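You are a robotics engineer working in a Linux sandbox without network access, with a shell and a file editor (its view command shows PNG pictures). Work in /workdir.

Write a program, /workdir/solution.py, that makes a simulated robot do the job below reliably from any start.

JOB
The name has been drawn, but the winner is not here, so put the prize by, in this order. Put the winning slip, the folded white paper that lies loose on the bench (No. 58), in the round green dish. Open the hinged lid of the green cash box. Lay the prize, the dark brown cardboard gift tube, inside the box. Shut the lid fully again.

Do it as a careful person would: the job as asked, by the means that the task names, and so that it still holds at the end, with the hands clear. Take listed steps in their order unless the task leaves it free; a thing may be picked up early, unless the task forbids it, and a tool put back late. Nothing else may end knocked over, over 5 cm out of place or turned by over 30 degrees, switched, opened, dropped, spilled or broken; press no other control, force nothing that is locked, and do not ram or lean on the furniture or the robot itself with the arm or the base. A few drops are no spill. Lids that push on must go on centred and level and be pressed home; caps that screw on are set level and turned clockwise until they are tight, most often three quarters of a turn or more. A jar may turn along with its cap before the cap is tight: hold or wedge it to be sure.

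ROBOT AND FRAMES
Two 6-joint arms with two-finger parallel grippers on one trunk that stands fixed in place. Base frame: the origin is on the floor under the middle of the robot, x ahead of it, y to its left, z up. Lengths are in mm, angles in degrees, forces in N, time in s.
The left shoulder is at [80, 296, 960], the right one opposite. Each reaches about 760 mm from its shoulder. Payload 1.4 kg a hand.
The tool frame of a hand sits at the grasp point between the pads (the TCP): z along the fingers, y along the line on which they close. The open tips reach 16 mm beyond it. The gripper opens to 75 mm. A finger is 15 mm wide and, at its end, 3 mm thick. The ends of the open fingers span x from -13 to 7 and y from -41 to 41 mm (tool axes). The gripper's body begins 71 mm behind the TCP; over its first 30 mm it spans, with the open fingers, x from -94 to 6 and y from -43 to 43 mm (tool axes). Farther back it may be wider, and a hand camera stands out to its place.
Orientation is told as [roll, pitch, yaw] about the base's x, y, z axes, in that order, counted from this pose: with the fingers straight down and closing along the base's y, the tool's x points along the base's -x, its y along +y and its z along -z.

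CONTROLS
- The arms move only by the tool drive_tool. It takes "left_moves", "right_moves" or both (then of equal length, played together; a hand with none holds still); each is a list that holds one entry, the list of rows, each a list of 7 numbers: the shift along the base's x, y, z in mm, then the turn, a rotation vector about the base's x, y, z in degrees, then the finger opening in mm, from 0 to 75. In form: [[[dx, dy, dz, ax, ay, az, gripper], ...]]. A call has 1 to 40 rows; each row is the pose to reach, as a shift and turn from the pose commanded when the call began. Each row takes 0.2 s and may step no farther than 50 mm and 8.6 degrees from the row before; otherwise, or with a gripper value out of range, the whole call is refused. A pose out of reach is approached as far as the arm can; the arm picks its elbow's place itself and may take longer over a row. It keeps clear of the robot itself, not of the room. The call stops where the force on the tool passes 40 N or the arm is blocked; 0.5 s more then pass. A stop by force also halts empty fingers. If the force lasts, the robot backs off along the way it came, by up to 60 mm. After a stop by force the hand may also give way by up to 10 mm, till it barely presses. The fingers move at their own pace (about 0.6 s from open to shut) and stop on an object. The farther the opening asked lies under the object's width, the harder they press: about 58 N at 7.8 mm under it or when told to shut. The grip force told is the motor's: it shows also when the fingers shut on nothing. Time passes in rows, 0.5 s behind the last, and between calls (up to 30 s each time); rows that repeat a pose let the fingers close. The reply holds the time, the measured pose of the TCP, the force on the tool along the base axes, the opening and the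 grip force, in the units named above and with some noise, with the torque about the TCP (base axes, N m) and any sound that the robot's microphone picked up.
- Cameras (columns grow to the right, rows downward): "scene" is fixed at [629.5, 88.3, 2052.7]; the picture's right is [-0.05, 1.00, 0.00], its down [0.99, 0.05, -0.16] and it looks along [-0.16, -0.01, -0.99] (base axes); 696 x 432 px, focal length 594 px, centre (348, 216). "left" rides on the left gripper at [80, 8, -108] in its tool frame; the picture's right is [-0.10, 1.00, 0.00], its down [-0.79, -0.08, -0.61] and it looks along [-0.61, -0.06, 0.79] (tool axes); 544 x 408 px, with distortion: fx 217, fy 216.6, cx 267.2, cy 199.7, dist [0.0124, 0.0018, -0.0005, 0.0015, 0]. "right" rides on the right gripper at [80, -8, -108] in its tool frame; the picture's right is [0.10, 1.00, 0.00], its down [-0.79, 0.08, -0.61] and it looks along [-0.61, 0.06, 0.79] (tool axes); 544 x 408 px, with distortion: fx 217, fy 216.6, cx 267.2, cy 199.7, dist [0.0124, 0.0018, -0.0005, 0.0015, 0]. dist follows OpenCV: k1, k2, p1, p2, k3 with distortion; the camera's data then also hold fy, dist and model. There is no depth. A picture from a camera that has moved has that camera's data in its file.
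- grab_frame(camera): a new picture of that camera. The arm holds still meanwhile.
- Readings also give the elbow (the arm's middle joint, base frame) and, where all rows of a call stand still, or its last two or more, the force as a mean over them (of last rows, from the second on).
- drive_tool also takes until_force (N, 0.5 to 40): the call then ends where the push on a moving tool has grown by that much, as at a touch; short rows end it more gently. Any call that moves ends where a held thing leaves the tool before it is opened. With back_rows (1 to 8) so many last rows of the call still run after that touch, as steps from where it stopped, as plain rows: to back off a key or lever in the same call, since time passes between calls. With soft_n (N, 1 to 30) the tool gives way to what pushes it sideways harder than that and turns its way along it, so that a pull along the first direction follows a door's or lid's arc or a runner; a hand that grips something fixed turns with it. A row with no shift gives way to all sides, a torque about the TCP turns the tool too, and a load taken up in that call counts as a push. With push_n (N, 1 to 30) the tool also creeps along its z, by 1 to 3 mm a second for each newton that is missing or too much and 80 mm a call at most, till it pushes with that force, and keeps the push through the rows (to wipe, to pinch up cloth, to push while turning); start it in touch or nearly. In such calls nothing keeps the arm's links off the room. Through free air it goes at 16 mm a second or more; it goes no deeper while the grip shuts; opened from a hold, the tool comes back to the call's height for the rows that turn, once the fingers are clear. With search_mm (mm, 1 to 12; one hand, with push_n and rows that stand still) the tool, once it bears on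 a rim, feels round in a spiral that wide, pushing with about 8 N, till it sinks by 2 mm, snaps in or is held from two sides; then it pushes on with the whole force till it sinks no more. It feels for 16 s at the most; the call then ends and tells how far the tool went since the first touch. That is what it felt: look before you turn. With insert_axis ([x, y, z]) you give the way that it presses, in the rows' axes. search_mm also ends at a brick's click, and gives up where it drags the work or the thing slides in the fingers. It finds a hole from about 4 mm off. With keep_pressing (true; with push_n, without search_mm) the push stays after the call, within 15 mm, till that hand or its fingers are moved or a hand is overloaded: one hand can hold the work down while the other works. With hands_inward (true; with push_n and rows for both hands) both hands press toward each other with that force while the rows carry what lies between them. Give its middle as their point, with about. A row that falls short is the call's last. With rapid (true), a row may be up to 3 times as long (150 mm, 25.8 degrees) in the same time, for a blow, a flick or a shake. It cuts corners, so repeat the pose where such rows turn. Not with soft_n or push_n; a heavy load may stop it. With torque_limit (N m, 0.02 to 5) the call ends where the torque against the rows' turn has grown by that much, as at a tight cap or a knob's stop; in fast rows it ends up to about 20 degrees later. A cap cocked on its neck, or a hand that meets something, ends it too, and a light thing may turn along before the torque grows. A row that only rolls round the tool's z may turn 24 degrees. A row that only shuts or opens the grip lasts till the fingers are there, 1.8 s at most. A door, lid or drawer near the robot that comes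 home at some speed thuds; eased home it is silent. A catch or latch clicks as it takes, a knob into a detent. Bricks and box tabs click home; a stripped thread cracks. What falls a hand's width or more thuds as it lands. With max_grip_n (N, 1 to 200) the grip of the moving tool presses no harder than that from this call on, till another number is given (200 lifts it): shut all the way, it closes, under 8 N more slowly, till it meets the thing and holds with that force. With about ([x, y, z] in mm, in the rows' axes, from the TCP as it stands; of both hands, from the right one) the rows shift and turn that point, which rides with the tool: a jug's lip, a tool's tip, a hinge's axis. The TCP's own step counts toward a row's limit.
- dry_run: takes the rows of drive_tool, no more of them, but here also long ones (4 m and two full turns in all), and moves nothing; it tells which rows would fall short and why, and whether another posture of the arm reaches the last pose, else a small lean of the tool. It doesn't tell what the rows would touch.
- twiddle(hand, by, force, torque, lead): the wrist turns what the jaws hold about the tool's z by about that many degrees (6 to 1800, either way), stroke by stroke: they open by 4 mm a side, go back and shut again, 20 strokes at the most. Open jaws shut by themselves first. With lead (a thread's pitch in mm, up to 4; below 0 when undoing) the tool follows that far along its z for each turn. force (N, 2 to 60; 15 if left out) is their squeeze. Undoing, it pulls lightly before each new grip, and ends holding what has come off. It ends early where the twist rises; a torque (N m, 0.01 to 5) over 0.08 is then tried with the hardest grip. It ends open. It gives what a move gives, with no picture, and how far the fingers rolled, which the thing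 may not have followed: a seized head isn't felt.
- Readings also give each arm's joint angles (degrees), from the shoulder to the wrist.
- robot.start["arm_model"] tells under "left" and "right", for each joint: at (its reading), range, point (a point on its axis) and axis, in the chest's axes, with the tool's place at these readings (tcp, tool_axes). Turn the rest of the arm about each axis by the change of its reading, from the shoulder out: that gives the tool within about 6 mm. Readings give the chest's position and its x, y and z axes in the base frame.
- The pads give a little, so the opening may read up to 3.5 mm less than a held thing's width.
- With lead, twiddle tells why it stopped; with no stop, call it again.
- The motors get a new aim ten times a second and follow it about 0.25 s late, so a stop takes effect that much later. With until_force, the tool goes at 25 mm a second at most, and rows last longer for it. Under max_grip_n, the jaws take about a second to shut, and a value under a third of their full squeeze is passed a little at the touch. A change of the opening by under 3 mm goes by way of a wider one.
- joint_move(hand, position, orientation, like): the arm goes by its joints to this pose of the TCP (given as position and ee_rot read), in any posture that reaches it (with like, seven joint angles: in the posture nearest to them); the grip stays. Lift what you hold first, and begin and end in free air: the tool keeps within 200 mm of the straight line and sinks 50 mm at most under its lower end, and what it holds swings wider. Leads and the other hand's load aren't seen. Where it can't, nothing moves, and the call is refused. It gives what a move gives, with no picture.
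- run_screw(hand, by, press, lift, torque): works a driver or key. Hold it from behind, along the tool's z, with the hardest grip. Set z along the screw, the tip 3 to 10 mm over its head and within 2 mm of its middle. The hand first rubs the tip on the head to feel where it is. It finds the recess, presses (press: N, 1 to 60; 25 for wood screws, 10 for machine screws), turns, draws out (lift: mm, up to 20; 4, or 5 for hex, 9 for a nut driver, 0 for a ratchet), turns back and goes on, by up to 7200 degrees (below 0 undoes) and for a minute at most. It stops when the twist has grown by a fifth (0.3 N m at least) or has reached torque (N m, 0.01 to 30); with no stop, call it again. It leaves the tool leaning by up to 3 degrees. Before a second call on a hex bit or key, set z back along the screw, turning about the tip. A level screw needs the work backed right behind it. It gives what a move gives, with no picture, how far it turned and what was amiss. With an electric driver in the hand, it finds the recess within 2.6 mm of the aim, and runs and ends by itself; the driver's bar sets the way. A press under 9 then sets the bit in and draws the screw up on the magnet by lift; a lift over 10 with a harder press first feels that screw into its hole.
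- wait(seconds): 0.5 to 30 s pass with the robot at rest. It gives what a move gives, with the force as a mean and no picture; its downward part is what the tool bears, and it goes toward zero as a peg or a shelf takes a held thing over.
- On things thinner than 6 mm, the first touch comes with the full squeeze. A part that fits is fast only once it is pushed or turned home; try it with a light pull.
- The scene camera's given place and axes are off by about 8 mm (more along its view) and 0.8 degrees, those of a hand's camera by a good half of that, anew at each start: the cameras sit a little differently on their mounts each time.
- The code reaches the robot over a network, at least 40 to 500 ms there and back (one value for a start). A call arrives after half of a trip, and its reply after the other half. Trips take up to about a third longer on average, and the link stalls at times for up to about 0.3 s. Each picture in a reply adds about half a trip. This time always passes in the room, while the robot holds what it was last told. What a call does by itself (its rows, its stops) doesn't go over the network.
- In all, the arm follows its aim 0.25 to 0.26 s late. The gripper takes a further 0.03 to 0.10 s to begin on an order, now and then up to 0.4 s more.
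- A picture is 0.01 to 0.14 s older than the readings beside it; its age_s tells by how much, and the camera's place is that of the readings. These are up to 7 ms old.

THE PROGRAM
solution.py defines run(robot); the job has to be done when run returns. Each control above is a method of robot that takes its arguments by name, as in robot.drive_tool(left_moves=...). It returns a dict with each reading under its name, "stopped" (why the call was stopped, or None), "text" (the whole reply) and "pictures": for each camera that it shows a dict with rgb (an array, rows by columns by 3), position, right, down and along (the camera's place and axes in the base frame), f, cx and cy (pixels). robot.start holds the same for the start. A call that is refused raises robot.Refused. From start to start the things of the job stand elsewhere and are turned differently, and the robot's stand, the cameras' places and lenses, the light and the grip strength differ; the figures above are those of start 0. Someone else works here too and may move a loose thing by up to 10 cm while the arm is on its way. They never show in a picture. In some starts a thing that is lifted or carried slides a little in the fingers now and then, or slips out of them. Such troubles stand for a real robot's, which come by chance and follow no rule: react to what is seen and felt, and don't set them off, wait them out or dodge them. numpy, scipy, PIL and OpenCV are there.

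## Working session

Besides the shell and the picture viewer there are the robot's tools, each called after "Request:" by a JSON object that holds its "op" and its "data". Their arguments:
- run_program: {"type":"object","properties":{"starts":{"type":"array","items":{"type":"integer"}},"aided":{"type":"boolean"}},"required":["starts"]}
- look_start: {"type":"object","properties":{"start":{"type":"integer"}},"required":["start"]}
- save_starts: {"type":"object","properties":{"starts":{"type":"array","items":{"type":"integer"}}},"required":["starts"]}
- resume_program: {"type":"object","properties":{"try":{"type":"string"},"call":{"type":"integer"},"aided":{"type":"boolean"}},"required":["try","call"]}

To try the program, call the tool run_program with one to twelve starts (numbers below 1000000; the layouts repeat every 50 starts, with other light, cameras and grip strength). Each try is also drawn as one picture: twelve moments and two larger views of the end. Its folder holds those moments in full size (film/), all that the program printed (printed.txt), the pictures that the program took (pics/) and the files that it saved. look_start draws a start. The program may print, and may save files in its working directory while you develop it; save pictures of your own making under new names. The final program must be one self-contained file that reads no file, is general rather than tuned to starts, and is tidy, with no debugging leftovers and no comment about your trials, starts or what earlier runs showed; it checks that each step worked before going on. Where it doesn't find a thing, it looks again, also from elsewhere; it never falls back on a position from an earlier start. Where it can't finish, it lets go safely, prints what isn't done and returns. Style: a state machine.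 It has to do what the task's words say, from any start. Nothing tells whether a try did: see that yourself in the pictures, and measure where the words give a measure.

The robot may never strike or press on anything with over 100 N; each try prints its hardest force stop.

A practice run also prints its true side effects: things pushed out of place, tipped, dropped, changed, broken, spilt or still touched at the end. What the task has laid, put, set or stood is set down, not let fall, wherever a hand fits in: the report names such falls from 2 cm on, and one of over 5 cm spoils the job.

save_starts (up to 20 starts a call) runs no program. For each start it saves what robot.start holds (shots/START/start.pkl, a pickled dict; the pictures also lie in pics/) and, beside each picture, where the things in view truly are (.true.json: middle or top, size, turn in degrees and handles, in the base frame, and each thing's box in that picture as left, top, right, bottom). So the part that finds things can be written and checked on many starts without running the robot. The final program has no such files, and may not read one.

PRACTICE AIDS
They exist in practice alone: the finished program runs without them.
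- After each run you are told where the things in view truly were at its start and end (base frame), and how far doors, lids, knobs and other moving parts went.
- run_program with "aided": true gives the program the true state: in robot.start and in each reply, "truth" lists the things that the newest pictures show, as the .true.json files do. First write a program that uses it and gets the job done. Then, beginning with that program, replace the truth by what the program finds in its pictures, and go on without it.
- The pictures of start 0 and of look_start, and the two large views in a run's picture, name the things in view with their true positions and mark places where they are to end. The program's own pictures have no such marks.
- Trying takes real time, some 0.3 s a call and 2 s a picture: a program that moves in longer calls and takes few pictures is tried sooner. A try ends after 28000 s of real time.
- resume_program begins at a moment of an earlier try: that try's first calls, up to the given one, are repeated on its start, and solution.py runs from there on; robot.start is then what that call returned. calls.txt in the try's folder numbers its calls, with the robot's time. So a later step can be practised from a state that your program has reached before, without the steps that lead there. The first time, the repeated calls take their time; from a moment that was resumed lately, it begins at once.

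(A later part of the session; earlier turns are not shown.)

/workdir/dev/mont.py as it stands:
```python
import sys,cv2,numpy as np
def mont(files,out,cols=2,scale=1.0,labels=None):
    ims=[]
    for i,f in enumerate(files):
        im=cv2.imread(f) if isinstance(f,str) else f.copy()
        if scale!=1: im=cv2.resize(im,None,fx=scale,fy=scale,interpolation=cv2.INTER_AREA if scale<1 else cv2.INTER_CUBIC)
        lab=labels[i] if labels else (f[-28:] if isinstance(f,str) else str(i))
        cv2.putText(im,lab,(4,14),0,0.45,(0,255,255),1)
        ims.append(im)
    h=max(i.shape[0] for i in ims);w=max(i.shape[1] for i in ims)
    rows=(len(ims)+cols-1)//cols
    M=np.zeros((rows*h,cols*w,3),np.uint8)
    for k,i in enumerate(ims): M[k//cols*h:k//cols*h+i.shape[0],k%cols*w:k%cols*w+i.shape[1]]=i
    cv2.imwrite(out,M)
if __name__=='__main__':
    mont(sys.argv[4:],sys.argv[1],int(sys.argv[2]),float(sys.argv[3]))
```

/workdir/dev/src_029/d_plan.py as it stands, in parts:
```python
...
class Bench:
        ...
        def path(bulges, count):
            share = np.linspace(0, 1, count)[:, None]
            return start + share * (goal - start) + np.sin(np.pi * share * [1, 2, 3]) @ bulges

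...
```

View /tmp/m.png

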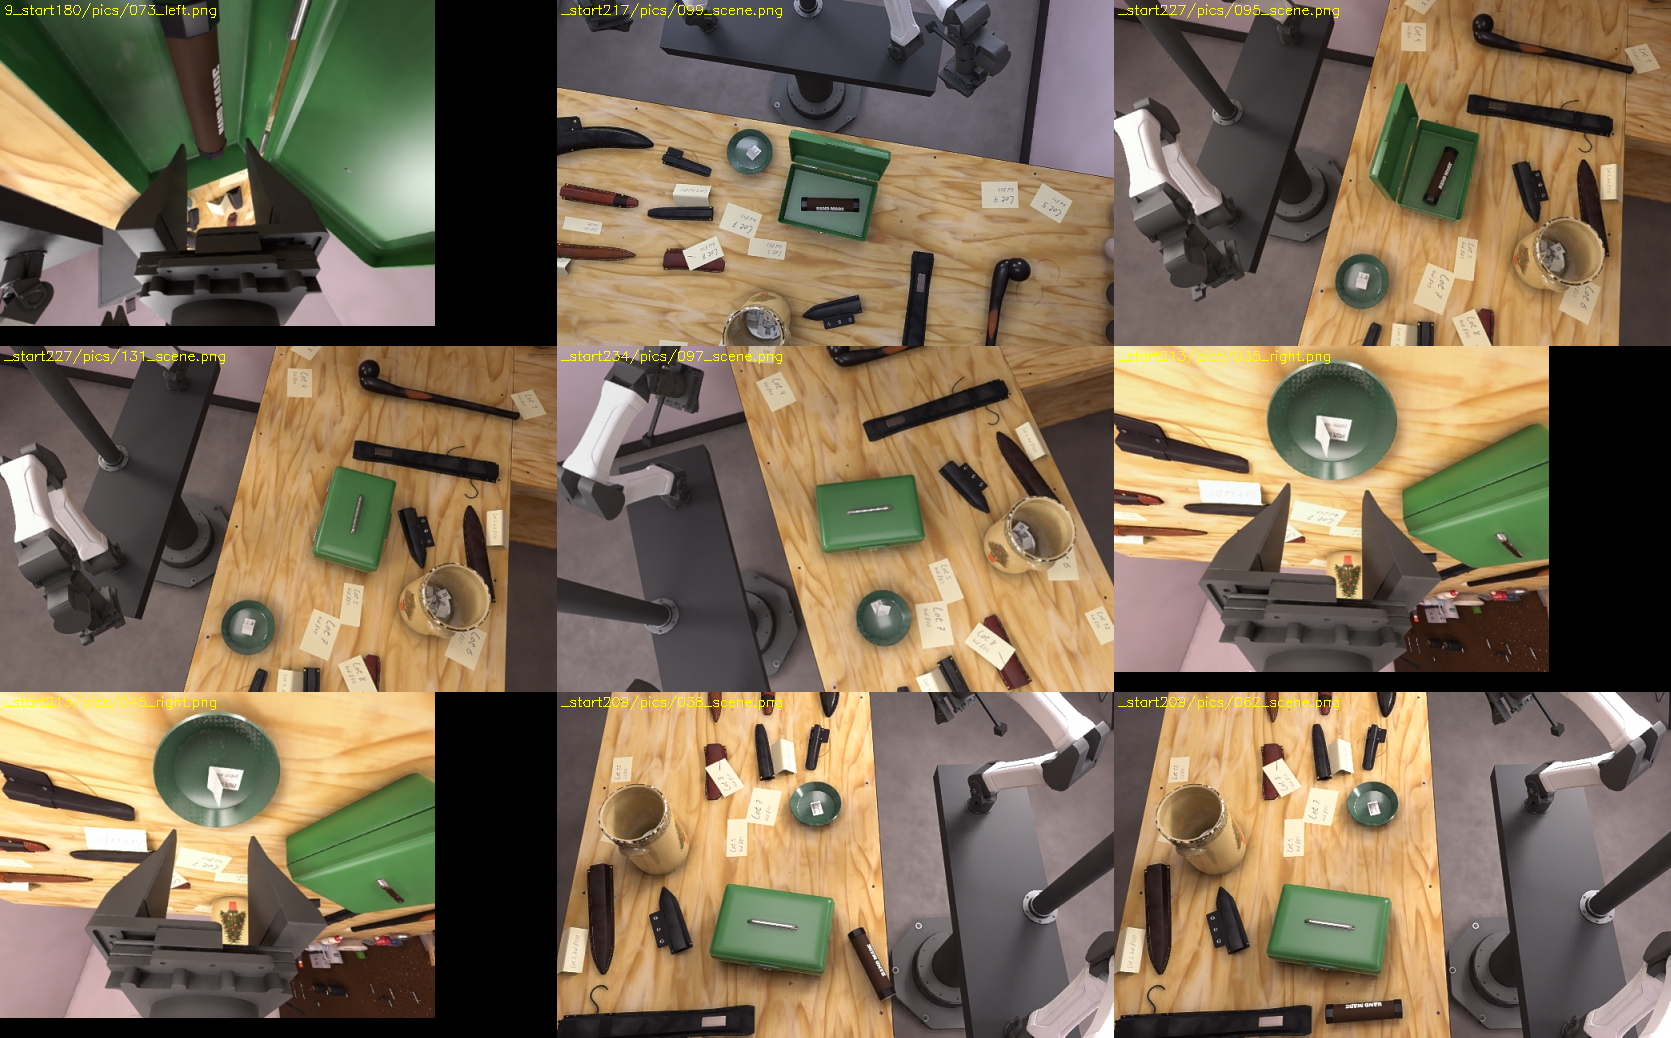

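Request:
{"op": "run_program", "data": {"starts": [1000,2051,3103,4154,5206,6257,7308,8360,9411,10462,11514,12565]}}

```text
start 1000: the program ran to its end; ended at 195 s after 76 calls; force stops 0; side effects: none; picture: runs/030_start1000/film.png
truly, at the start (base frame, mm): entry slip middle [432.0, -30.0, 918.0], its own corners [[408.0, -35.0, 910.0], [420.0, -40.0, 939.0], [429.0, -15.0, 939.0], [417.0, -11.0, 910.0]], 61% lying open; green dish middle [510.0, -120.0, 922.0], turned -90.0 degrees; cash box lid middle [585.0, 186.0, 986.0], turned to -0.0 degrees (shut 0.0, open 105.0); gift tube middle [449.0, 440.0, 930.0], turned -30.0 degrees; narrow sheath middle [505.0, -304.0, 919.0], turned -99.0 degrees; cash box middle [587.0, 185.0, 936.0], turned -128.0 degrees; yellow note middle [596.0, -274.0, 919.0], its own corners [[561.0, -228.0, 910.0], [570.0, -327.0, 910.0], [631.0, -322.0, 910.0], [622.0, -222.0, 910.0]], 94% lying open; short sheath middle [653.0, -299.0, 918.0], turned 99.0 degrees; yellow note middle [646.0, -126.0, 910.0], its own corners [[618.0, -68.0, 910.0], [600.0, -171.0, 910.0], [674.0, -184.0, 910.0], [693.0, -81.0, 911.0]], 100% lying open; yellow note middle [450.0, 600.0, 910.0], its own corners [[404.0, 645.0, 910.0], [422.0, 542.0, 910.0], [497.0, 555.0, 910.0], [478.0, 658.0, 910.0]], 100% lying open; curved sheath middle [474.0, -580.0, 926.0], turned -79.0 degrees
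truly, at the end (base frame, mm): entry slip middle [497.0, -98.0, 929.0], its own corners [[478.0, -87.0, 939.0], [494.0, -118.0, 950.0], [518.0, -108.0, 949.0], [497.0, -70.0, 936.0]], 67% lying open; green dish middle [510.0, -120.0, 922.0], turned -90.0 degrees; cash box lid middle [585.0, 186.0, 986.0], turned to -0.0 degrees (shut 0.0, open 105.0); gift tube middle [591.0, 186.0, 934.0], turned 46.0 degrees; yellow note middle [450.0, 600.0, 910.0], its own corners [[404.0, 645.0, 910.0], [422.0, 542.0, 910.0], [497.0, 555.0, 910.0], [478.0, 658.0, 910.0]], 100% lying open; curved sheath middle [474.0, -580.0, 926.0], turned -79.0 degrees; narrow sheath middle [505.0, -304.0, 919.0], turned -99.0 degrees; yellow note middle [450.0, 750.0, 910.0], its own corners [[434.0, 811.0, 910.0], [396.0, 718.0, 910.0], [467.0, 689.0, 910.0], [504.0, 782.0, 910.0]], 100% lying open
truly, parts that move: cash box lid turns from 0 (shut) to 105 (open) degrees: -0 at the start, -0 to 105 on the way, -0 at the end
Done: the slip is in the dish and the tube is shut in the box.

start 2051: the program ran to its end; ended at 224 s after 76 calls; force stops 0; side effects: none; picture: runs/030_start2051/film.png
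truly, at the start (base frame, mm): entry slip middle [482.0, -130.0, 918.0], its own corners [[458.0, -135.0, 910.0], [470.0, -140.0, 939.0], [479.0, -115.0, 939.0], [467.0, -111.0, 910.0]], 61% lying open; green dish middle [519.0, -227.0, 922.0], turned -7.0 degrees; cash box lid middle [581.0, 63.0, 986.0], turned to -0.0 degrees (shut 0.0, open 105.0); gift tube middle [476.0, 335.0, 930.0], turned 96.0 degrees; narrow sheath middle [555.0, -404.0, 919.0], turned -99.0 degrees; yellow note middle [500.0, 500.0, 910.0], its own corners [[454.0, 545.0, 910.0], [472.0, 442.0, 910.0], [547.0, 455.0, 910.0], [528.0, 558.0, 910.0]], 100% lying open; yellow note middle [646.0, -374.0, 919.0], its own corners [[611.0, -328.0, 910.0], [620.0, -427.0, 910.0], [681.0, -422.0, 910.0], [672.0, -322.0, 910.0]], 94% lying open; cash box middle [583.0, 63.0, 936.0], turned -88.0 degrees; yellow note middle [696.0, -226.0, 910.0], its own corners [[668.0, -168.0, 910.0], [650.0, -271.0, 910.0], [724.0, -284.0, 910.0], [743.0, -181.0, 911.0]], 100% lying open; short sheath middle [703.0, -399.0, 918.0], turned 99.0 degrees
truly, at the end (base frame, mm): entry slip middle [517.0, -223.0, 922.0], its own corners [[493.0, -220.0, 914.0], [504.0, -229.0, 944.0], [521.0, -209.0, 944.0], [509.0, -200.0, 914.0]], 62% lying open; green dish middle [519.0, -227.0, 922.0], turned -7.0 degrees; cash box lid middle [583.0, 63.0, 986.0], turned to -0.0 degrees (shut 0.0, open 105.0); gift tube middle [591.0, 62.0, 934.0], turned 60.0 degrees; yellow note middle [500.0, 500.0, 910.0], its own corners [[454.0, 545.0, 910.0], [472.0, 442.0, 910.0], [547.0, 455.0, 910.0], [528.0, 558.0, 910.0]], 100% lying open; narrow sheath middle [555.0, -404.0, 919.0], turned -99.0 degrees
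truly, parts that move: cash box lid turns from 0 (shut) to 105 (open) degrees: -0 at the start, -0 to 105 on the way, -0 at the end
Done: the slip is in the dish and the tube is shut in the box.

start 3103: the program ran to its end; ended at 181 s after 76 calls; force stops 0; side effects: none; picture: runs/030_start3103/film.png
truly, at the start (base frame, mm): entry slip middle [432.0, -80.0, 918.0], its own corners [[408.0, -85.0, 910.0], [420.0, -90.0, 939.0], [429.0, -65.0, 939.0], [417.0, -61.0, 910.0]], 61% lying open; green dish middle [489.0, -192.0, 922.0], turned -11.0 degrees; cash box lid middle [519.0, 53.0, 986.0], turned to -0.0 degrees (shut 0.0, open 105.0); gift tube middle [414.0, 404.0, 930.0], turned 37.0 degrees; narrow sheath middle [505.0, -354.0, 919.0], turned -99.0 degrees; cash box middle [519.0, 55.0, 936.0], turned 10.0 degrees; yellow note middle [596.0, -324.0, 919.0], its own corners [[561.0, -278.0, 910.0], [570.0, -377.0, 910.0], [631.0, -372.0, 910.0], [622.0, -272.0, 910.0]], 94% lying open; yellow note middle [450.0, 550.0, 910.0], its own corners [[404.0, 595.0, 910.0], [422.0, 492.0, 910.0], [497.0, 505.0, 910.0], [478.0, 608.0, 910.0]], 100% lying open; yellow note middle [646.0, -176.0, 910.0], its own corners [[618.0, -118.0, 910.0], [600.0, -221.0, 910.0], [674.0, -234.0, 910.0], [693.0, -131.0, 911.0]], 100% lying open; short sheath middle [653.0, -349.0, 918.0], turned 99.0 degrees; curved sheath middle [474.0, -630.0, 926.0], turned -79.0 degrees; yellow note middle [710.0, -87.0, 910.0], its own corners [[683.0, -35.0, 910.0], [687.0, -140.0, 910.0], [738.0, -139.0, 911.0], [734.0, -34.0, 910.0]], 100% lying open
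truly, at the end (base frame, mm): entry slip middle [492.0, -182.0, 922.0], its own corners [[483.0, -160.0, 914.0], [480.0, -175.0, 944.0], [506.0, -179.0, 944.0], [508.0, -164.0, 914.0]], 61% lying open; green dish middle [489.0, -192.0, 922.0], turned -11.0 degrees; cash box lid middle [519.0, 53.0, 986.0], turned to -0.0 degrees (shut 0.0, open 105.0); yellow note middle [450.0, 550.0, 910.0], its own corners [[404.0, 595.0, 910.0], [422.0, 492.0, 910.0], [497.0, 505.0, 910.0], [478.0, 608.0, 910.0]], 100% lying open; narrow sheath middle [505.0, -354.0, 919.0], turned -99.0 degrees; curved sheath middle [474.0, -630.0, 926.0], turned -79.0 degrees; yellow note middle [450.0, 700.0, 910.0], its own corners [[434.0, 761.0, 910.0], [396.0, 668.0, 910.0], [467.0, 639.0, 910.0], [504.0, 732.0, 910.0]], 100% lying open; yellow note middle [596.0, -324.0, 919.0], its own corners [[561.0, -278.0, 910.0], [570.0, -377.0, 910.0], [631.0, -372.0, 910.0], [622.0, -272.0, 910.0]], 94% lying open
truly, parts that move: cash box lid turns from 0 (shut) to 105 (open) degrees: -0 at the start, -0 to 105 on the way, -0 at the end
Done: the slip is in the dish and the tube is shut in the box.

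start 4154: the program ran to its end; ended at 212 s after 76 calls; force stops 0; side effects: none; picture: runs/030_start4154/film.png
truly, at the start (base frame, mm): entry slip middle [482.0, -80.0, 918.0], its own corners [[458.0, -85.0, 910.0], [470.0, -90.0, 939.0], [479.0, -65.0, 939.0], [467.0, -61.0, 910.0]], 61% lying open; green dish middle [510.0, -189.0, 922.0], turned 93.0 degrees; cash box lid middle [561.0, 103.0, 986.0], turned to -0.0 degrees (shut 0.0, open 105.0); gift tube middle [459.0, 343.0, 930.0], turned -100.0 degrees; narrow sheath middle [555.0, -354.0, 919.0], turned -99.0 degrees; yellow note middle [500.0, 550.0, 910.0], its own corners [[454.0, 595.0, 910.0], [472.0, 492.0, 910.0], [547.0, 505.0, 910.0], [528.0, 608.0, 910.0]], 100% lying open; cash box middle [563.0, 103.0, 936.0], turned -92.0 degrees; yellow note middle [646.0, -324.0, 919.0], its own corners [[611.0, -278.0, 910.0], [620.0, -377.0, 910.0], [681.0, -372.0, 910.0], [672.0, -272.0, 910.0]], 94% lying open; short sheath middle [703.0, -349.0, 918.0], turned 99.0 degrees; yellow note middle [696.0, -176.0, 910.0], its own corners [[668.0, -118.0, 910.0], [650.0, -221.0, 910.0], [724.0, -234.0, 910.0], [743.0, -131.0, 911.0]], 100% lying open; curved sheath middle [524.0, -630.0, 926.0], turned -79.0 degrees; yellow note middle [500.0, 700.0, 910.0], its own corners [[484.0, 761.0, 910.0], [446.0, 668.0, 910.0], [517.0, 639.0, 910.0], [554.0, 732.0, 910.0]], 100% lying open
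truly, at the end (base frame, mm): entry slip middle [509.0, -186.0, 922.0], its own corners [[485.0, -180.0, 914.0], [495.0, -191.0, 944.0], [513.0, -172.0, 944.0], [504.0, -162.0, 914.0]], 65% lying open; green dish middle [510.0, -189.0, 922.0], turned 93.0 degrees; cash box lid middle [562.0, 102.0, 986.0], turned to -0.0 degrees (shut 0.0, open 105.0); yellow note middle [500.0, 550.0, 910.0], its own corners [[454.0, 595.0, 910.0], [472.0, 492.0, 910.0], [547.0, 505.0, 910.0], [528.0, 608.0, 910.0]], 100% lying open; narrow sheath middle [555.0, -354.0, 919.0], turned -99.0 degrees; curved sheath middle [524.0, -630.0, 926.0], turned -79.0 degrees; yellow note middle [500.0, 700.0, 910.0], its own corners [[484.0, 761.0, 910.0], [446.0, 668.0, 910.0], [517.0, 639.0, 910.0], [554.0, 732.0, 910.0]], 100% lying open
truly, parts that move: cash box lid turns from 0 (shut) to 105 (open) degrees: -0 at the start, -0 to 105 on the way, -0 at the end
Done: the slip is in the dish and the tube is shut in the box.

start 5206: the program ran to its end; ended at 188 s after 74 calls; force stops 0; side effects: none; picture: runs/030_start5206/film.png
truly, at the start (base frame, mm): entry slip middle [382.0, -30.0, 918.0], its own corners [[358.0, -35.0, 910.0], [370.0, -40.0, 939.0], [379.0, -15.0, 939.0], [367.0, -11.0, 910.0]], 61% lying open; green dish middle [475.0, -97.0, 922.0], turned -177.0 degrees; cash box lid middle [585.0, 164.0, 986.0], turned to -0.0 degrees (shut 0.0, open 105.0); gift tube middle [399.0, 373.0, 930.0], turned -4.0 degrees; curved sheath middle [424.0, -580.0, 926.0], turned -79.0 degrees; narrow sheath middle [455.0, -304.0, 919.0], turned -99.0 degrees; cash box middle [584.0, 166.0, 936.0], turned 22.0 degrees; yellow note middle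 [400.0, 600.0, 910.0], its own corners [[354.0, 645.0, 910.0], [372.0, 542.0, 910.0], [447.0, 555.0, 910.0], [428.0, 658.0, 910.0]], 100% lying open; yellow note middle [546.0, -274.0, 919.0], its own corners [[511.0, -228.0, 910.0], [520.0, -327.0, 910.0], [581.0, -322.0, 910.0], [572.0, -222.0, 910.0]], 94% lying open; russet sheath middle [595.0, -534.0, 919.0], turned -90.0 degrees; short sheath middle [603.0, -299.0, 918.0], turned 99.0 degrees
truly, at the end (base frame, mm): entry slip middle [475.0, -94.0, 923.0], its own corners [[455.0, -78.0, 914.0], [462.0, -96.0, 946.0], [486.0, -86.0, 946.0], [480.0, -69.0, 914.0]], 61% lying open; green dish middle [475.0, -97.0, 922.0], turned -177.0 degrees; cash box lid middle [584.0, 165.0, 986.0], turned to -0.0 degrees (shut 0.0, open 105.0); yellow note middle [400.0, 600.0, 910.0], its own corners [[354.0, 645.0, 910.0], [372.0, 542.0, 910.0], [447.0, 555.0, 910.0], [428.0, 658.0, 910.0]], 100% lying open; curved sheath middle [424.0, -580.0, 926.0], turned -79.0 degrees; narrow sheath middle [455.0, -304.0, 919.0], turned -99.0 degrees; yellow note middle [400.0, 750.0, 910.0], its own corners [[384.0, 811.0, 910.0], [346.0, 718.0, 910.0], [417.0, 689.0, 910.0], [454.0, 782.0, 910.0]], 100% lying open; yellow note middle [546.0, -274.0, 919.0], its own corners [[511.0, -228.0, 910.0], [520.0, -327.0, 910.0], [581.0, -322.0, 910.0], [572.0, -222.0, 910.0]], 94% lying open; russet sheath middle [595.0, -534.0, 919.0], turned -90.0 degrees
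truly, parts that move: cash box lid turns from 0 (shut) to 105 (open) degrees: -0 at the start, -0 to 105 on the way, -0 at the end
Done: the slip is in the dish and the tube is shut in the box.

start 6257: the program ran to its end; ended at 187 s after 75 calls; force stops 0; side effects: none; picture: runs/030_start6257/film.png
truly, at the start (base frame, mm): entry slip middle [382.0, -30.0, 918.0], its own corners [[358.0, -35.0, 910.0], [370.0, -40.0, 939.0], [379.0, -15.0, 939.0], [367.0, -11.0, 910.0]], 61% lying open; green dish middle [402.0, -143.0, 922.0], turned 96.0 degrees; cash box lid middle [555.0, 153.0, 986.0], turned to -0.0 degrees (shut 0.0, open 105.0); gift tube middle [410.0, 427.0, 930.0], turned -41.0 degrees; curved sheath middle [424.0, -580.0, 926.0], turned -79.0 degrees; narrow sheath middle [455.0, -304.0, 919.0], turned -99.0 degrees; cash box middle [555.0, 155.0, 936.0], turned -1.0 degrees; yellow note middle [400.0, 600.0, 910.0], its own corners [[354.0, 645.0, 910.0], [372.0, 542.0, 910.0], [447.0, 555.0, 910.0], [428.0, 658.0, 910.0]], 100% lying open; yellow note middle [546.0, -274.0, 919.0], its own corners [[511.0, -228.0, 910.0], [520.0, -327.0, 910.0], [581.0, -322.0, 910.0], [572.0, -222.0, 910.0]], 94% lying open; russet sheath middle [595.0, -534.0, 919.0], turned -90.0 degrees; short sheath middle [603.0, -299.0, 918.0], turned 99.0 degrees
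truly, at the end (base frame, mm): entry slip middle [406.0, -141.0, 923.0], its own corners [[400.0, -116.0, 914.0], [393.0, -137.0, 948.0], [418.0, -143.0, 948.0], [425.0, -123.0, 914.0]], 62% lying open; green dish middle [402.0, -143.0, 922.0], turned 96.0 degrees; cash box lid middle [554.0, 155.0, 986.0], turned to -0.0 degrees (shut 0.0, open 105.0); yellow note middle [400.0, 600.0, 910.0], its own corners [[354.0, 645.0, 910.0], [372.0, 542.0, 910.0], [447.0, 555.0, 910.0], [428.0, 658.0, 910.0]], 100% lying open; curved sheath middle [424.0, -580.0, 926.0], turned -79.0 degrees; narrow sheath middle [455.0, -304.0, 919.0], turned -99.0 degrees; yellow note middle [546.0, -274.0, 919.0], its own corners [[511.0, -228.0, 910.0], [520.0, -327.0, 910.0], [581.0, -322.0, 910.0], [572.0, -222.0, 910.0]], 94% lying open
truly, parts that move: cash box lid turns from 0 (shut) to 105 (open) degrees: -0 at the start, -0 to 105 on the way, -0 at the end
Done: the slip is in the dish and the tube is shut in the box.

start 7308: the program ran to its end; ended at 246 s after 78 calls; force stops 0; side effects: none; picture: runs/030_start7308/film.png
truly, at the start (base frame, mm): entry slip middle [382.0, -30.0, 918.0], its own corners [[358.0, -35.0, 910.0], [370.0, -40.0, 939.0], [379.0, -15.0, 939.0], [367.0, -11.0, 910.0]], 61% lying open; green dish middle [458.0, -140.0, 922.0], turned 168.0 degrees; cash box lid middle [544.0, 171.0, 986.0], turned to -0.0 degrees (shut 0.0, open 105.0); gift tube middle [417.0, 373.0, 930.0], turned 148.0 degrees; curved sheath middle [424.0, -580.0, 926.0], turned -79.0 degrees; cash box middle [542.0, 171.0, 936.0], turned 88.0 degrees; narrow sheath middle [455.0, -304.0, 919.0], turned -99.0 degrees; yellow note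 middle [400.0, 600.0, 910.0], its own corners [[354.0, 645.0, 910.0], [372.0, 542.0, 910.0], [447.0, 555.0, 910.0], [428.0, 658.0, 910.0]], 100% lying open; russet sheath middle [595.0, -534.0, 919.0], turned -90.0 degrees; yellow note middle [546.0, -274.0, 919.0], its own corners [[511.0, -228.0, 910.0], [520.0, -327.0, 910.0], [581.0, -322.0, 910.0], [572.0, -222.0, 910.0]], 94% lying open; short sheath middle [603.0, -299.0, 918.0], turned 99.0 degrees
truly, at the end (base frame, mm): entry slip middle [458.0, -137.0, 923.0], its own corners [[440.0, -119.0, 914.0], [446.0, -139.0, 947.0], [471.0, -132.0, 946.0], [466.0, -113.0, 914.0]], 60% lying open; green dish middle [458.0, -140.0, 922.0], turned 168.0 degrees; cash box lid middle [544.0, 169.0, 986.0], turned to -0.0 degrees (shut 0.0, open 105.0); gift tube middle [548.0, 169.0, 934.0], turned 108.0 degrees; cash box top [541.0, 169.0, 914.0], turned 88.0 degrees; curved sheath middle [424.0, -580.0, 926.0], turned -79.0 degrees; narrow sheath middle [455.0, -304.0, 919.0], turned -99.0 degrees; yellow note middle [546.0, -274.0, 919.0], its own corners [[511.0, -228.0, 910.0], [520.0, -327.0, 910.0], [581.0, -322.0, 910.0], [572.0, -222.0, 910.0]], 94% lying open; russet sheath middle [595.0, -534.0, 919.0], turned -90.0 degrees
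truly, parts that move: cash box lid turns from 0 (shut) to 105 (open) degrees: -0 at the start, -0 to 105 on the way, -0 at the end
Done: the slip is in the dish and the tube is shut in the box.

start 8360: the program ran to its end; ended at 200 s after 78 calls; force stops 0; side effects: none; picture: runs/030_start8360/film.png
truly, at the start (base frame, mm): entry slip middle [432.0, -30.0, 918.0], its own corners [[408.0, -35.0, 910.0], [420.0, -40.0, 939.0], [429.0, -15.0, 939.0], [417.0, -11.0, 910.0]], 61% lying open; green dish middle [500.0, -145.0, 922.0], turned 175.0 degrees; cash box lid middle [637.0, 192.0, 986.0], turned to -0.0 degrees (shut 0.0, open 105.0); gift tube middle [497.0, 393.0, 930.0], turned -147.0 degrees; narrow sheath middle [505.0, -304.0, 919.0], turned -99.0 degrees; yellow note middle [596.0, -274.0, 919.0], its own corners [[561.0, -228.0, 910.0], [570.0, -327.0, 910.0], [631.0, -322.0, 910.0], [622.0, -222.0, 910.0]], 94% lying open; cash box middle [637.0, 194.0, 936.0], turned -6.0 degrees; short sheath middle [653.0, -299.0, 918.0], turned 99.0 degrees; yellow note middle [646.0, -126.0, 910.0], its own corners [[618.0, -68.0, 910.0], [600.0, -171.0, 910.0], [674.0, -184.0, 910.0], [693.0, -81.0, 911.0]], 100% lying open; yellow note middle [450.0, 600.0, 910.0], its own corners [[404.0, 645.0, 910.0], [422.0, 542.0, 910.0], [497.0, 555.0, 910.0], [478.0, 658.0, 910.0]], 100% lying open; curved sheath middle [474.0, -580.0, 926.0], turned -79.0 degrees
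truly, at the end (base frame, mm): entry slip middle [498.0, -147.0, 927.0], its own corners [[478.0, -130.0, 917.0], [490.0, -145.0, 955.0], [516.0, -149.0, 953.0], [503.0, -124.0, 914.0]], 59% lying open; green dish middle [500.0, -145.0, 922.0], turned 175.0 degrees; cash box lid middle [635.0, 193.0, 986.0], turned to -0.0 degrees (shut 0.0, open 105.0); yellow note middle [450.0, 600.0, 910.0], its own corners [[404.0, 645.0, 910.0], [422.0, 542.0, 910.0], [497.0, 555.0, 910.0], [478.0, 658.0, 910.0]], 100% lying open; curved sheath middle [474.0, -580.0, 926.0], turned -79.0 degrees; narrow sheath middle [505.0, -304.0, 919.0], turned -99.0 degrees; yellow note middle [450.0, 750.0, 910.0], its own corners [[434.0, 811.0, 910.0], [396.0, 718.0, 910.0], [467.0, 689.0, 910.0], [504.0, 782.0, 910.0]], 100% lying open
truly, parts that move: cash box lid turns from 0 (shut) to 105 (open) degrees: -0 at the start, -0 to 105 on the way, -0 at the end
Done: the slip is in the dish and the tube is shut in the box.

start 9411: the program ran to its end; ended at 231 s after 76 calls; force stops 0; side effects: none; picture: runs/030_start9411/film.png
truly, at the start (base frame, mm): entry slip middle [432.0, -130.0, 918.0], its own corners [[408.0, -135.0, 910.0], [420.0, -140.0, 939.0], [429.0, -115.0, 939.0], [417.0, -111.0, 910.0]], 61% lying open; green dish middle [499.0, -247.0, 922.0], turned 178.0 degrees; cash box lid middle [568.0, 87.0, 986.0], turned to -0.0 degrees (shut 0.0, open 105.0); gift tube middle [453.0, 329.0, 930.0], turned 108.0 degrees; narrow sheath middle [505.0, -404.0, 919.0], turned -99.0 degrees; yellow note middle [450.0, 500.0, 910.0], its own corners [[404.0, 545.0, 910.0], [422.0, 442.0, 910.0], [497.0, 455.0, 910.0], [478.0,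 558.0, 910.0]], 100% lying open; cash box middle [570.0, 86.0, 936.0], turned -111.0 degrees; yellow note middle [596.0, -374.0, 919.0], its own corners [[561.0, -328.0, 910.0], [570.0, -427.0, 910.0], [631.0, -422.0, 910.0], [622.0, -322.0, 910.0]], 94% lying open; yellow note middle [646.0, -226.0, 910.0], its own corners [[618.0, -168.0, 910.0], [600.0, -271.0, 910.0], [674.0, -284.0, 910.0], [693.0, -181.0, 911.0]], 100% lying open; short sheath middle [653.0, -399.0, 918.0], turned 99.0 degrees; yellow note middle [710.0, -137.0, 910.0], its own corners [[683.0, -85.0, 910.0], [687.0, -190.0, 910.0], [738.0, -189.0, 911.0], [734.0, -84.0, 910.0]], 100% lying open; yellow note middle [450.0, 650.0, 910.0], its own corners [[434.0, 711.0, 910.0], [396.0, 618.0, 910.0], [467.0, 589.0, 910.0], [504.0, 682.0, 910.0]], 100% lying open
truly, at the end (base frame, mm): entry slip middle [497.0, -217.0, 926.0], its own corners [[494.0, -189.0, 930.0], [478.0, -221.0, 943.0], [504.0, -223.0, 946.0], [519.0, -197.0, 930.0]], 72% lying open; green dish middle [499.0, -247.0, 922.0], turned 178.0 degrees; cash box lid middle [572.0, 85.0, 986.0], turned to -0.0 degrees (shut 0.0, open 105.0); gift tube middle [583.0, 74.0, 934.0], turned 102.0 degrees; yellow note middle [450.0, 500.0, 910.0], its own corners [[404.0, 545.0, 910.0], [422.0, 442.0, 910.0], [497.0, 455.0, 910.0], [478.0, 558.0, 910.0]], 100% lying open; narrow sheath middle [505.0, -404.0, 919.0], turned -99.0 degrees; yellow note middle [450.0, 650.0, 910.0], its own corners [[434.0, 711.0, 910.0], [396.0, 618.0, 910.0], [467.0, 589.0, 910.0], [504.0, 682.0, 910.0]], 100% lying open; curved sheath middle [474.0, -680.0, 926.0], turned -79.0 degrees; yellow note middle [596.0, -374.0, 919.0], its own corners [[561.0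, -328.0, 910.0], [570.0, -427.0, 910.0], [631.0, -422.0, 910.0], [622.0, -322.0, 910.0]], 94% lying open
truly, parts that move: cash box lid turns from 0 (shut) to 105 (open) degrees: -0 at the start, -0 to 105 on the way, -0 at the end
Done: the slip is in the dish and the tube is shut in the box.

start 10462: the program ran to its end; ended at 181 s after 76 calls; force stops 0; side effects: none; picture: runs/030_start10462/film.png
truly, at the start (base frame, mm): entry slip middle [432.0, -80.0, 918.0], its own corners [[408.0, -85.0, 910.0], [420.0, -90.0, 939.0], [429.0, -65.0, 939.0], [417.0, -61.0, 910.0]], 61% lying open; green dish middle [467.0, -175.0, 922.0], turned -172.0 degrees; cash box lid middle [574.0, 125.0, 986.0], turned to -0.0 degrees (shut 0.0, open 105.0); gift tube middle [497.0, 387.0, 930.0], turned 153.0 degrees; narrow sheath middle [505.0, -354.0, 919.0], turned -99.0 degrees; yellow note middle [450.0, 550.0, 910.0], its own corners [[404.0, 595.0, 910.0], [422.0, 492.0, 910.0], [497.0, 505.0, 910.0], [478.0, 608.0, 910.0]], 100% lying open; yellow note middle [596.0, -324.0, 919.0], its own corners [[561.0, -278.0, 910.0], [570.0, -377.0, 910.0], [631.0, -372.0, 910.0], [622.0, -272.0, 910.0]], 94% lying open; cash box middle [574.0, 127.0, 936.0], turned 9.0 degrees; yellow note middle [646.0, -176.0, 910.0], its own corners [[618.0, -118.0, 910.0], [600.0, -221.0, 910.0], [674.0, -234.0, 910.0], [693.0, -131.0, 911.0]], 100% lying open; short sheath middle [653.0, -349.0, 918.0], turned 99.0 degrees; curved sheath middle [474.0, -630.0, 926.0], turned -79.0 degrees; yellow note middle [710.0, -87.0, 910.0], its own corners [[683.0, -35.0, 910.0], [687.0, -140.0, 910.0], [738.0, -139.0, 911.0], [734.0, -34.0, 910.0]], 100%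 lying open
truly, at the end (base frame, mm): entry slip middle [462.0, -167.0, 923.0], its own corners [[436.0, -163.0, 914.0], [451.0, -175.0, 947.0], [468.0, -155.0, 947.0], [453.0, -143.0, 914.0]], 61% lying open; green dish middle [467.0, -175.0, 922.0], turned -172.0 degrees; cash box lid middle [573.0, 126.0, 986.0], turned to -0.0 degrees (shut 0.0, open 105.0); yellow note middle [450.0, 550.0, 910.0], its own corners [[404.0, 595.0, 910.0], [422.0, 492.0, 910.0], [497.0, 505.0, 910.0], [478.0, 608.0, 910.0]], 100% lying open; narrow sheath middle [505.0, -354.0, 919.0], turned -99.0 degrees; curved sheath middle [474.0, -630.0, 926.0], turned -79.0 degrees
truly, parts that move: cash box lid turns from 0 (shut) to 105 (open) degrees: -0 at the start, -0 to 105 on the way, -0 at the end
Done: the slip is in the dish and the tube is shut in the box.

start 11514: the program ran to its end; ended at 200 s after 74 calls; force stops 0; side effects: none; picture: runs/030_start11514/film.png
truly, at the start (base frame, mm): entry slip middle [382.0, -30.0, 918.0], its own corners [[358.0, -35.0, 910.0], [370.0, -40.0, 939.0], [379.0, -15.0, 939.0], [367.0, -11.0, 910.0]], 61% lying open; green dish middle [460.0, -120.0, 922.0], turned -90.0 degrees; cash box lid middle [516.0, 228.0, 986.0], turned to -0.0 degrees (shut 0.0, open 105.0); gift tube middle [413.0, 422.0, 930.0], turned 14.0 degrees; cash box middle [518.0, 228.0, 936.0], turned -87.0 degrees; curved sheath middle [424.0, -580.0, 926.0], turned -79.0 degrees; narrow sheath middle [455.0, -304.0, 919.0], turned -99.0 degrees; yellow note middle [400.0, 600.0, 910.0], its own corners [[354.0, 645.0, 910.0], [372.0, 542.0, 910.0], [447.0, 555.0, 910.0], [428.0, 658.0, 910.0]], 100% lying open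; yellow note middle [546.0, -274.0, 919.0], its own corners [[511.0, -228.0, 910.0], [520.0, -327.0, 910.0], [581.0, -322.0, 910.0], [572.0, -222.0, 910.0]], 94% lying open; russet sheath middle [595.0, -534.0, 919.0], turned -90.0 degrees; short sheath middle [603.0, -299.0, 918.0], turned 99.0 degrees
truly, at the end (base frame, mm): entry slip middle [459.0, -120.0, 924.0], its own corners [[441.0, -104.0, 917.0], [446.0, -123.0, 948.0], [470.0, -112.0, 948.0], [465.0, -96.0, 914.0]], 60% lying open; green dish middle [460.0, -120.0, 922.0], turned -90.0 degrees; cash box lid middle [522.0, 227.0, 986.0], turned to -0.0 degrees (shut 0.0, open 105.0); yellow note middle [400.0, 600.0, 910.0], its own corners [[354.0, 645.0, 910.0], [372.0, 542.0, 910.0], [447.0, 555.0, 910.0], [428.0, 658.0, 910.0]], 100% lying open; curved sheath middle [424.0, -580.0, 926.0], turned -79.0 degrees; narrow sheath middle [455.0, -304.0, 919.0], turned -99.0 degrees; cash box middle [524.0, 227.0, 936.0], turned -86.0 degrees; yellow note middle [546.0, -274.0, 919.0], its own corners [[511.0, -228.0, 910.0], [520.0, -327.0, 910.0], [581.0, -322.0, 910.0], [572.0, -222.0, 910.0]], 94% lying open
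truly, parts that move: cash box lid turns from 0 (shut) to 105 (open) degrees: -0 at the start, -0 to 105 on the way, -0 at the end
Done: the slip is in the dish and the tube is shut in the box.

start 12565: the program ran to its end; ended at 259 s after 96 calls; force stops 0; side effects: none; picture: runs/030_start12565/film.png
truly, at the start (base frame, mm): entry slip middle [482.0, -130.0, 918.0], its own corners [[458.0, -135.0, 910.0], [470.0, -140.0, 939.0], [479.0, -115.0, 939.0], [467.0, -111.0, 910.0]], 61% lying open; green dish middle [560.0, -220.0, 922.0], turned -90.0 degrees; cash box lid middle [535.0, 129.0, 986.0], turned to -0.0 degrees (shut 0.0, open 105.0); gift tube middle [502.0, 326.0, 930.0], turned 32.0 degrees; narrow sheath middle [555.0, -404.0, 919.0], turned -99.0 degrees; yellow note middle [500.0, 500.0, 910.0], its own corners [[454.0, 545.0, 910.0], [472.0, 442.0, 910.0], [547.0, 455.0, 910.0], [528.0, 558.0, 910.0]], 100% lying open; cash box middle [535.0, 131.0, 936.0], turned -11.0 degrees; yellow note middle [646.0, -374.0, 919.0], its own corners [[611.0, -328.0, 910.0], [620.0, -427.0, 910.0], [681.0, -422.0, 910.0], [672.0, -322.0, 910.0]], 94% lying open; yellow note middle [696.0, -226.0, 910.0], its own corners [[668.0, -168.0, 910.0], [650.0, -271.0, 910.0], [724.0, -284.0, 910.0], [743.0, -181.0, 911.0]], 100% lying open; short sheath middle [703.0, -399.0, 918.0], turned 99.0 degrees
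truly, at the end (base frame, mm): entry slip middle [557.0, -213.0, 923.0], its own corners [[541.0, -192.0, 914.0], [544.0, -216.0, 948.0], [570.0, -213.0, 948.0], [567.0, -189.0, 914.0]], 61% lying open; green dish middle [560.0, -220.0, 922.0], turned -90.0 degrees; cash box lid middle [533.0, 131.0, 986.0], turned to -0.0 degrees (shut 0.0, open 105.0); yellow note middle [502.0, 501.0, 910.0], its own corners [[453.0, 543.0, 910.0], [477.0, 441.0, 910.0], [551.0, 459.0, 910.0], [527.0, 561.0, 910.0]], 100% lying open; narrow sheath middle [555.0, -404.0, 919.0], turned -99.0 degrees
truly, parts that move: cash box lid turns from 0 (shut) to 105 (open) degrees: -0 at the start, -0 to 105 on the way, -0 at the end
Done: the slip is in the dish and the tube is shut in the box.
```

```bash
cd /workdir && python3 - <<'EOF'
import sys,glob
sys.path.insert(0,'dev')
from mont import mont
def hands(s): return sorted(f for f in glob.glob(f'runs/030_start{s}/pics/*.png') if 'scene' not in f)
fs=hands(1000)[4:7]+hands(9411)[4:7]+hands(12565)[7:10]
mont(fs,'/tmp/m.png',3,1.0)
EOF
```

```text
(no output)
```

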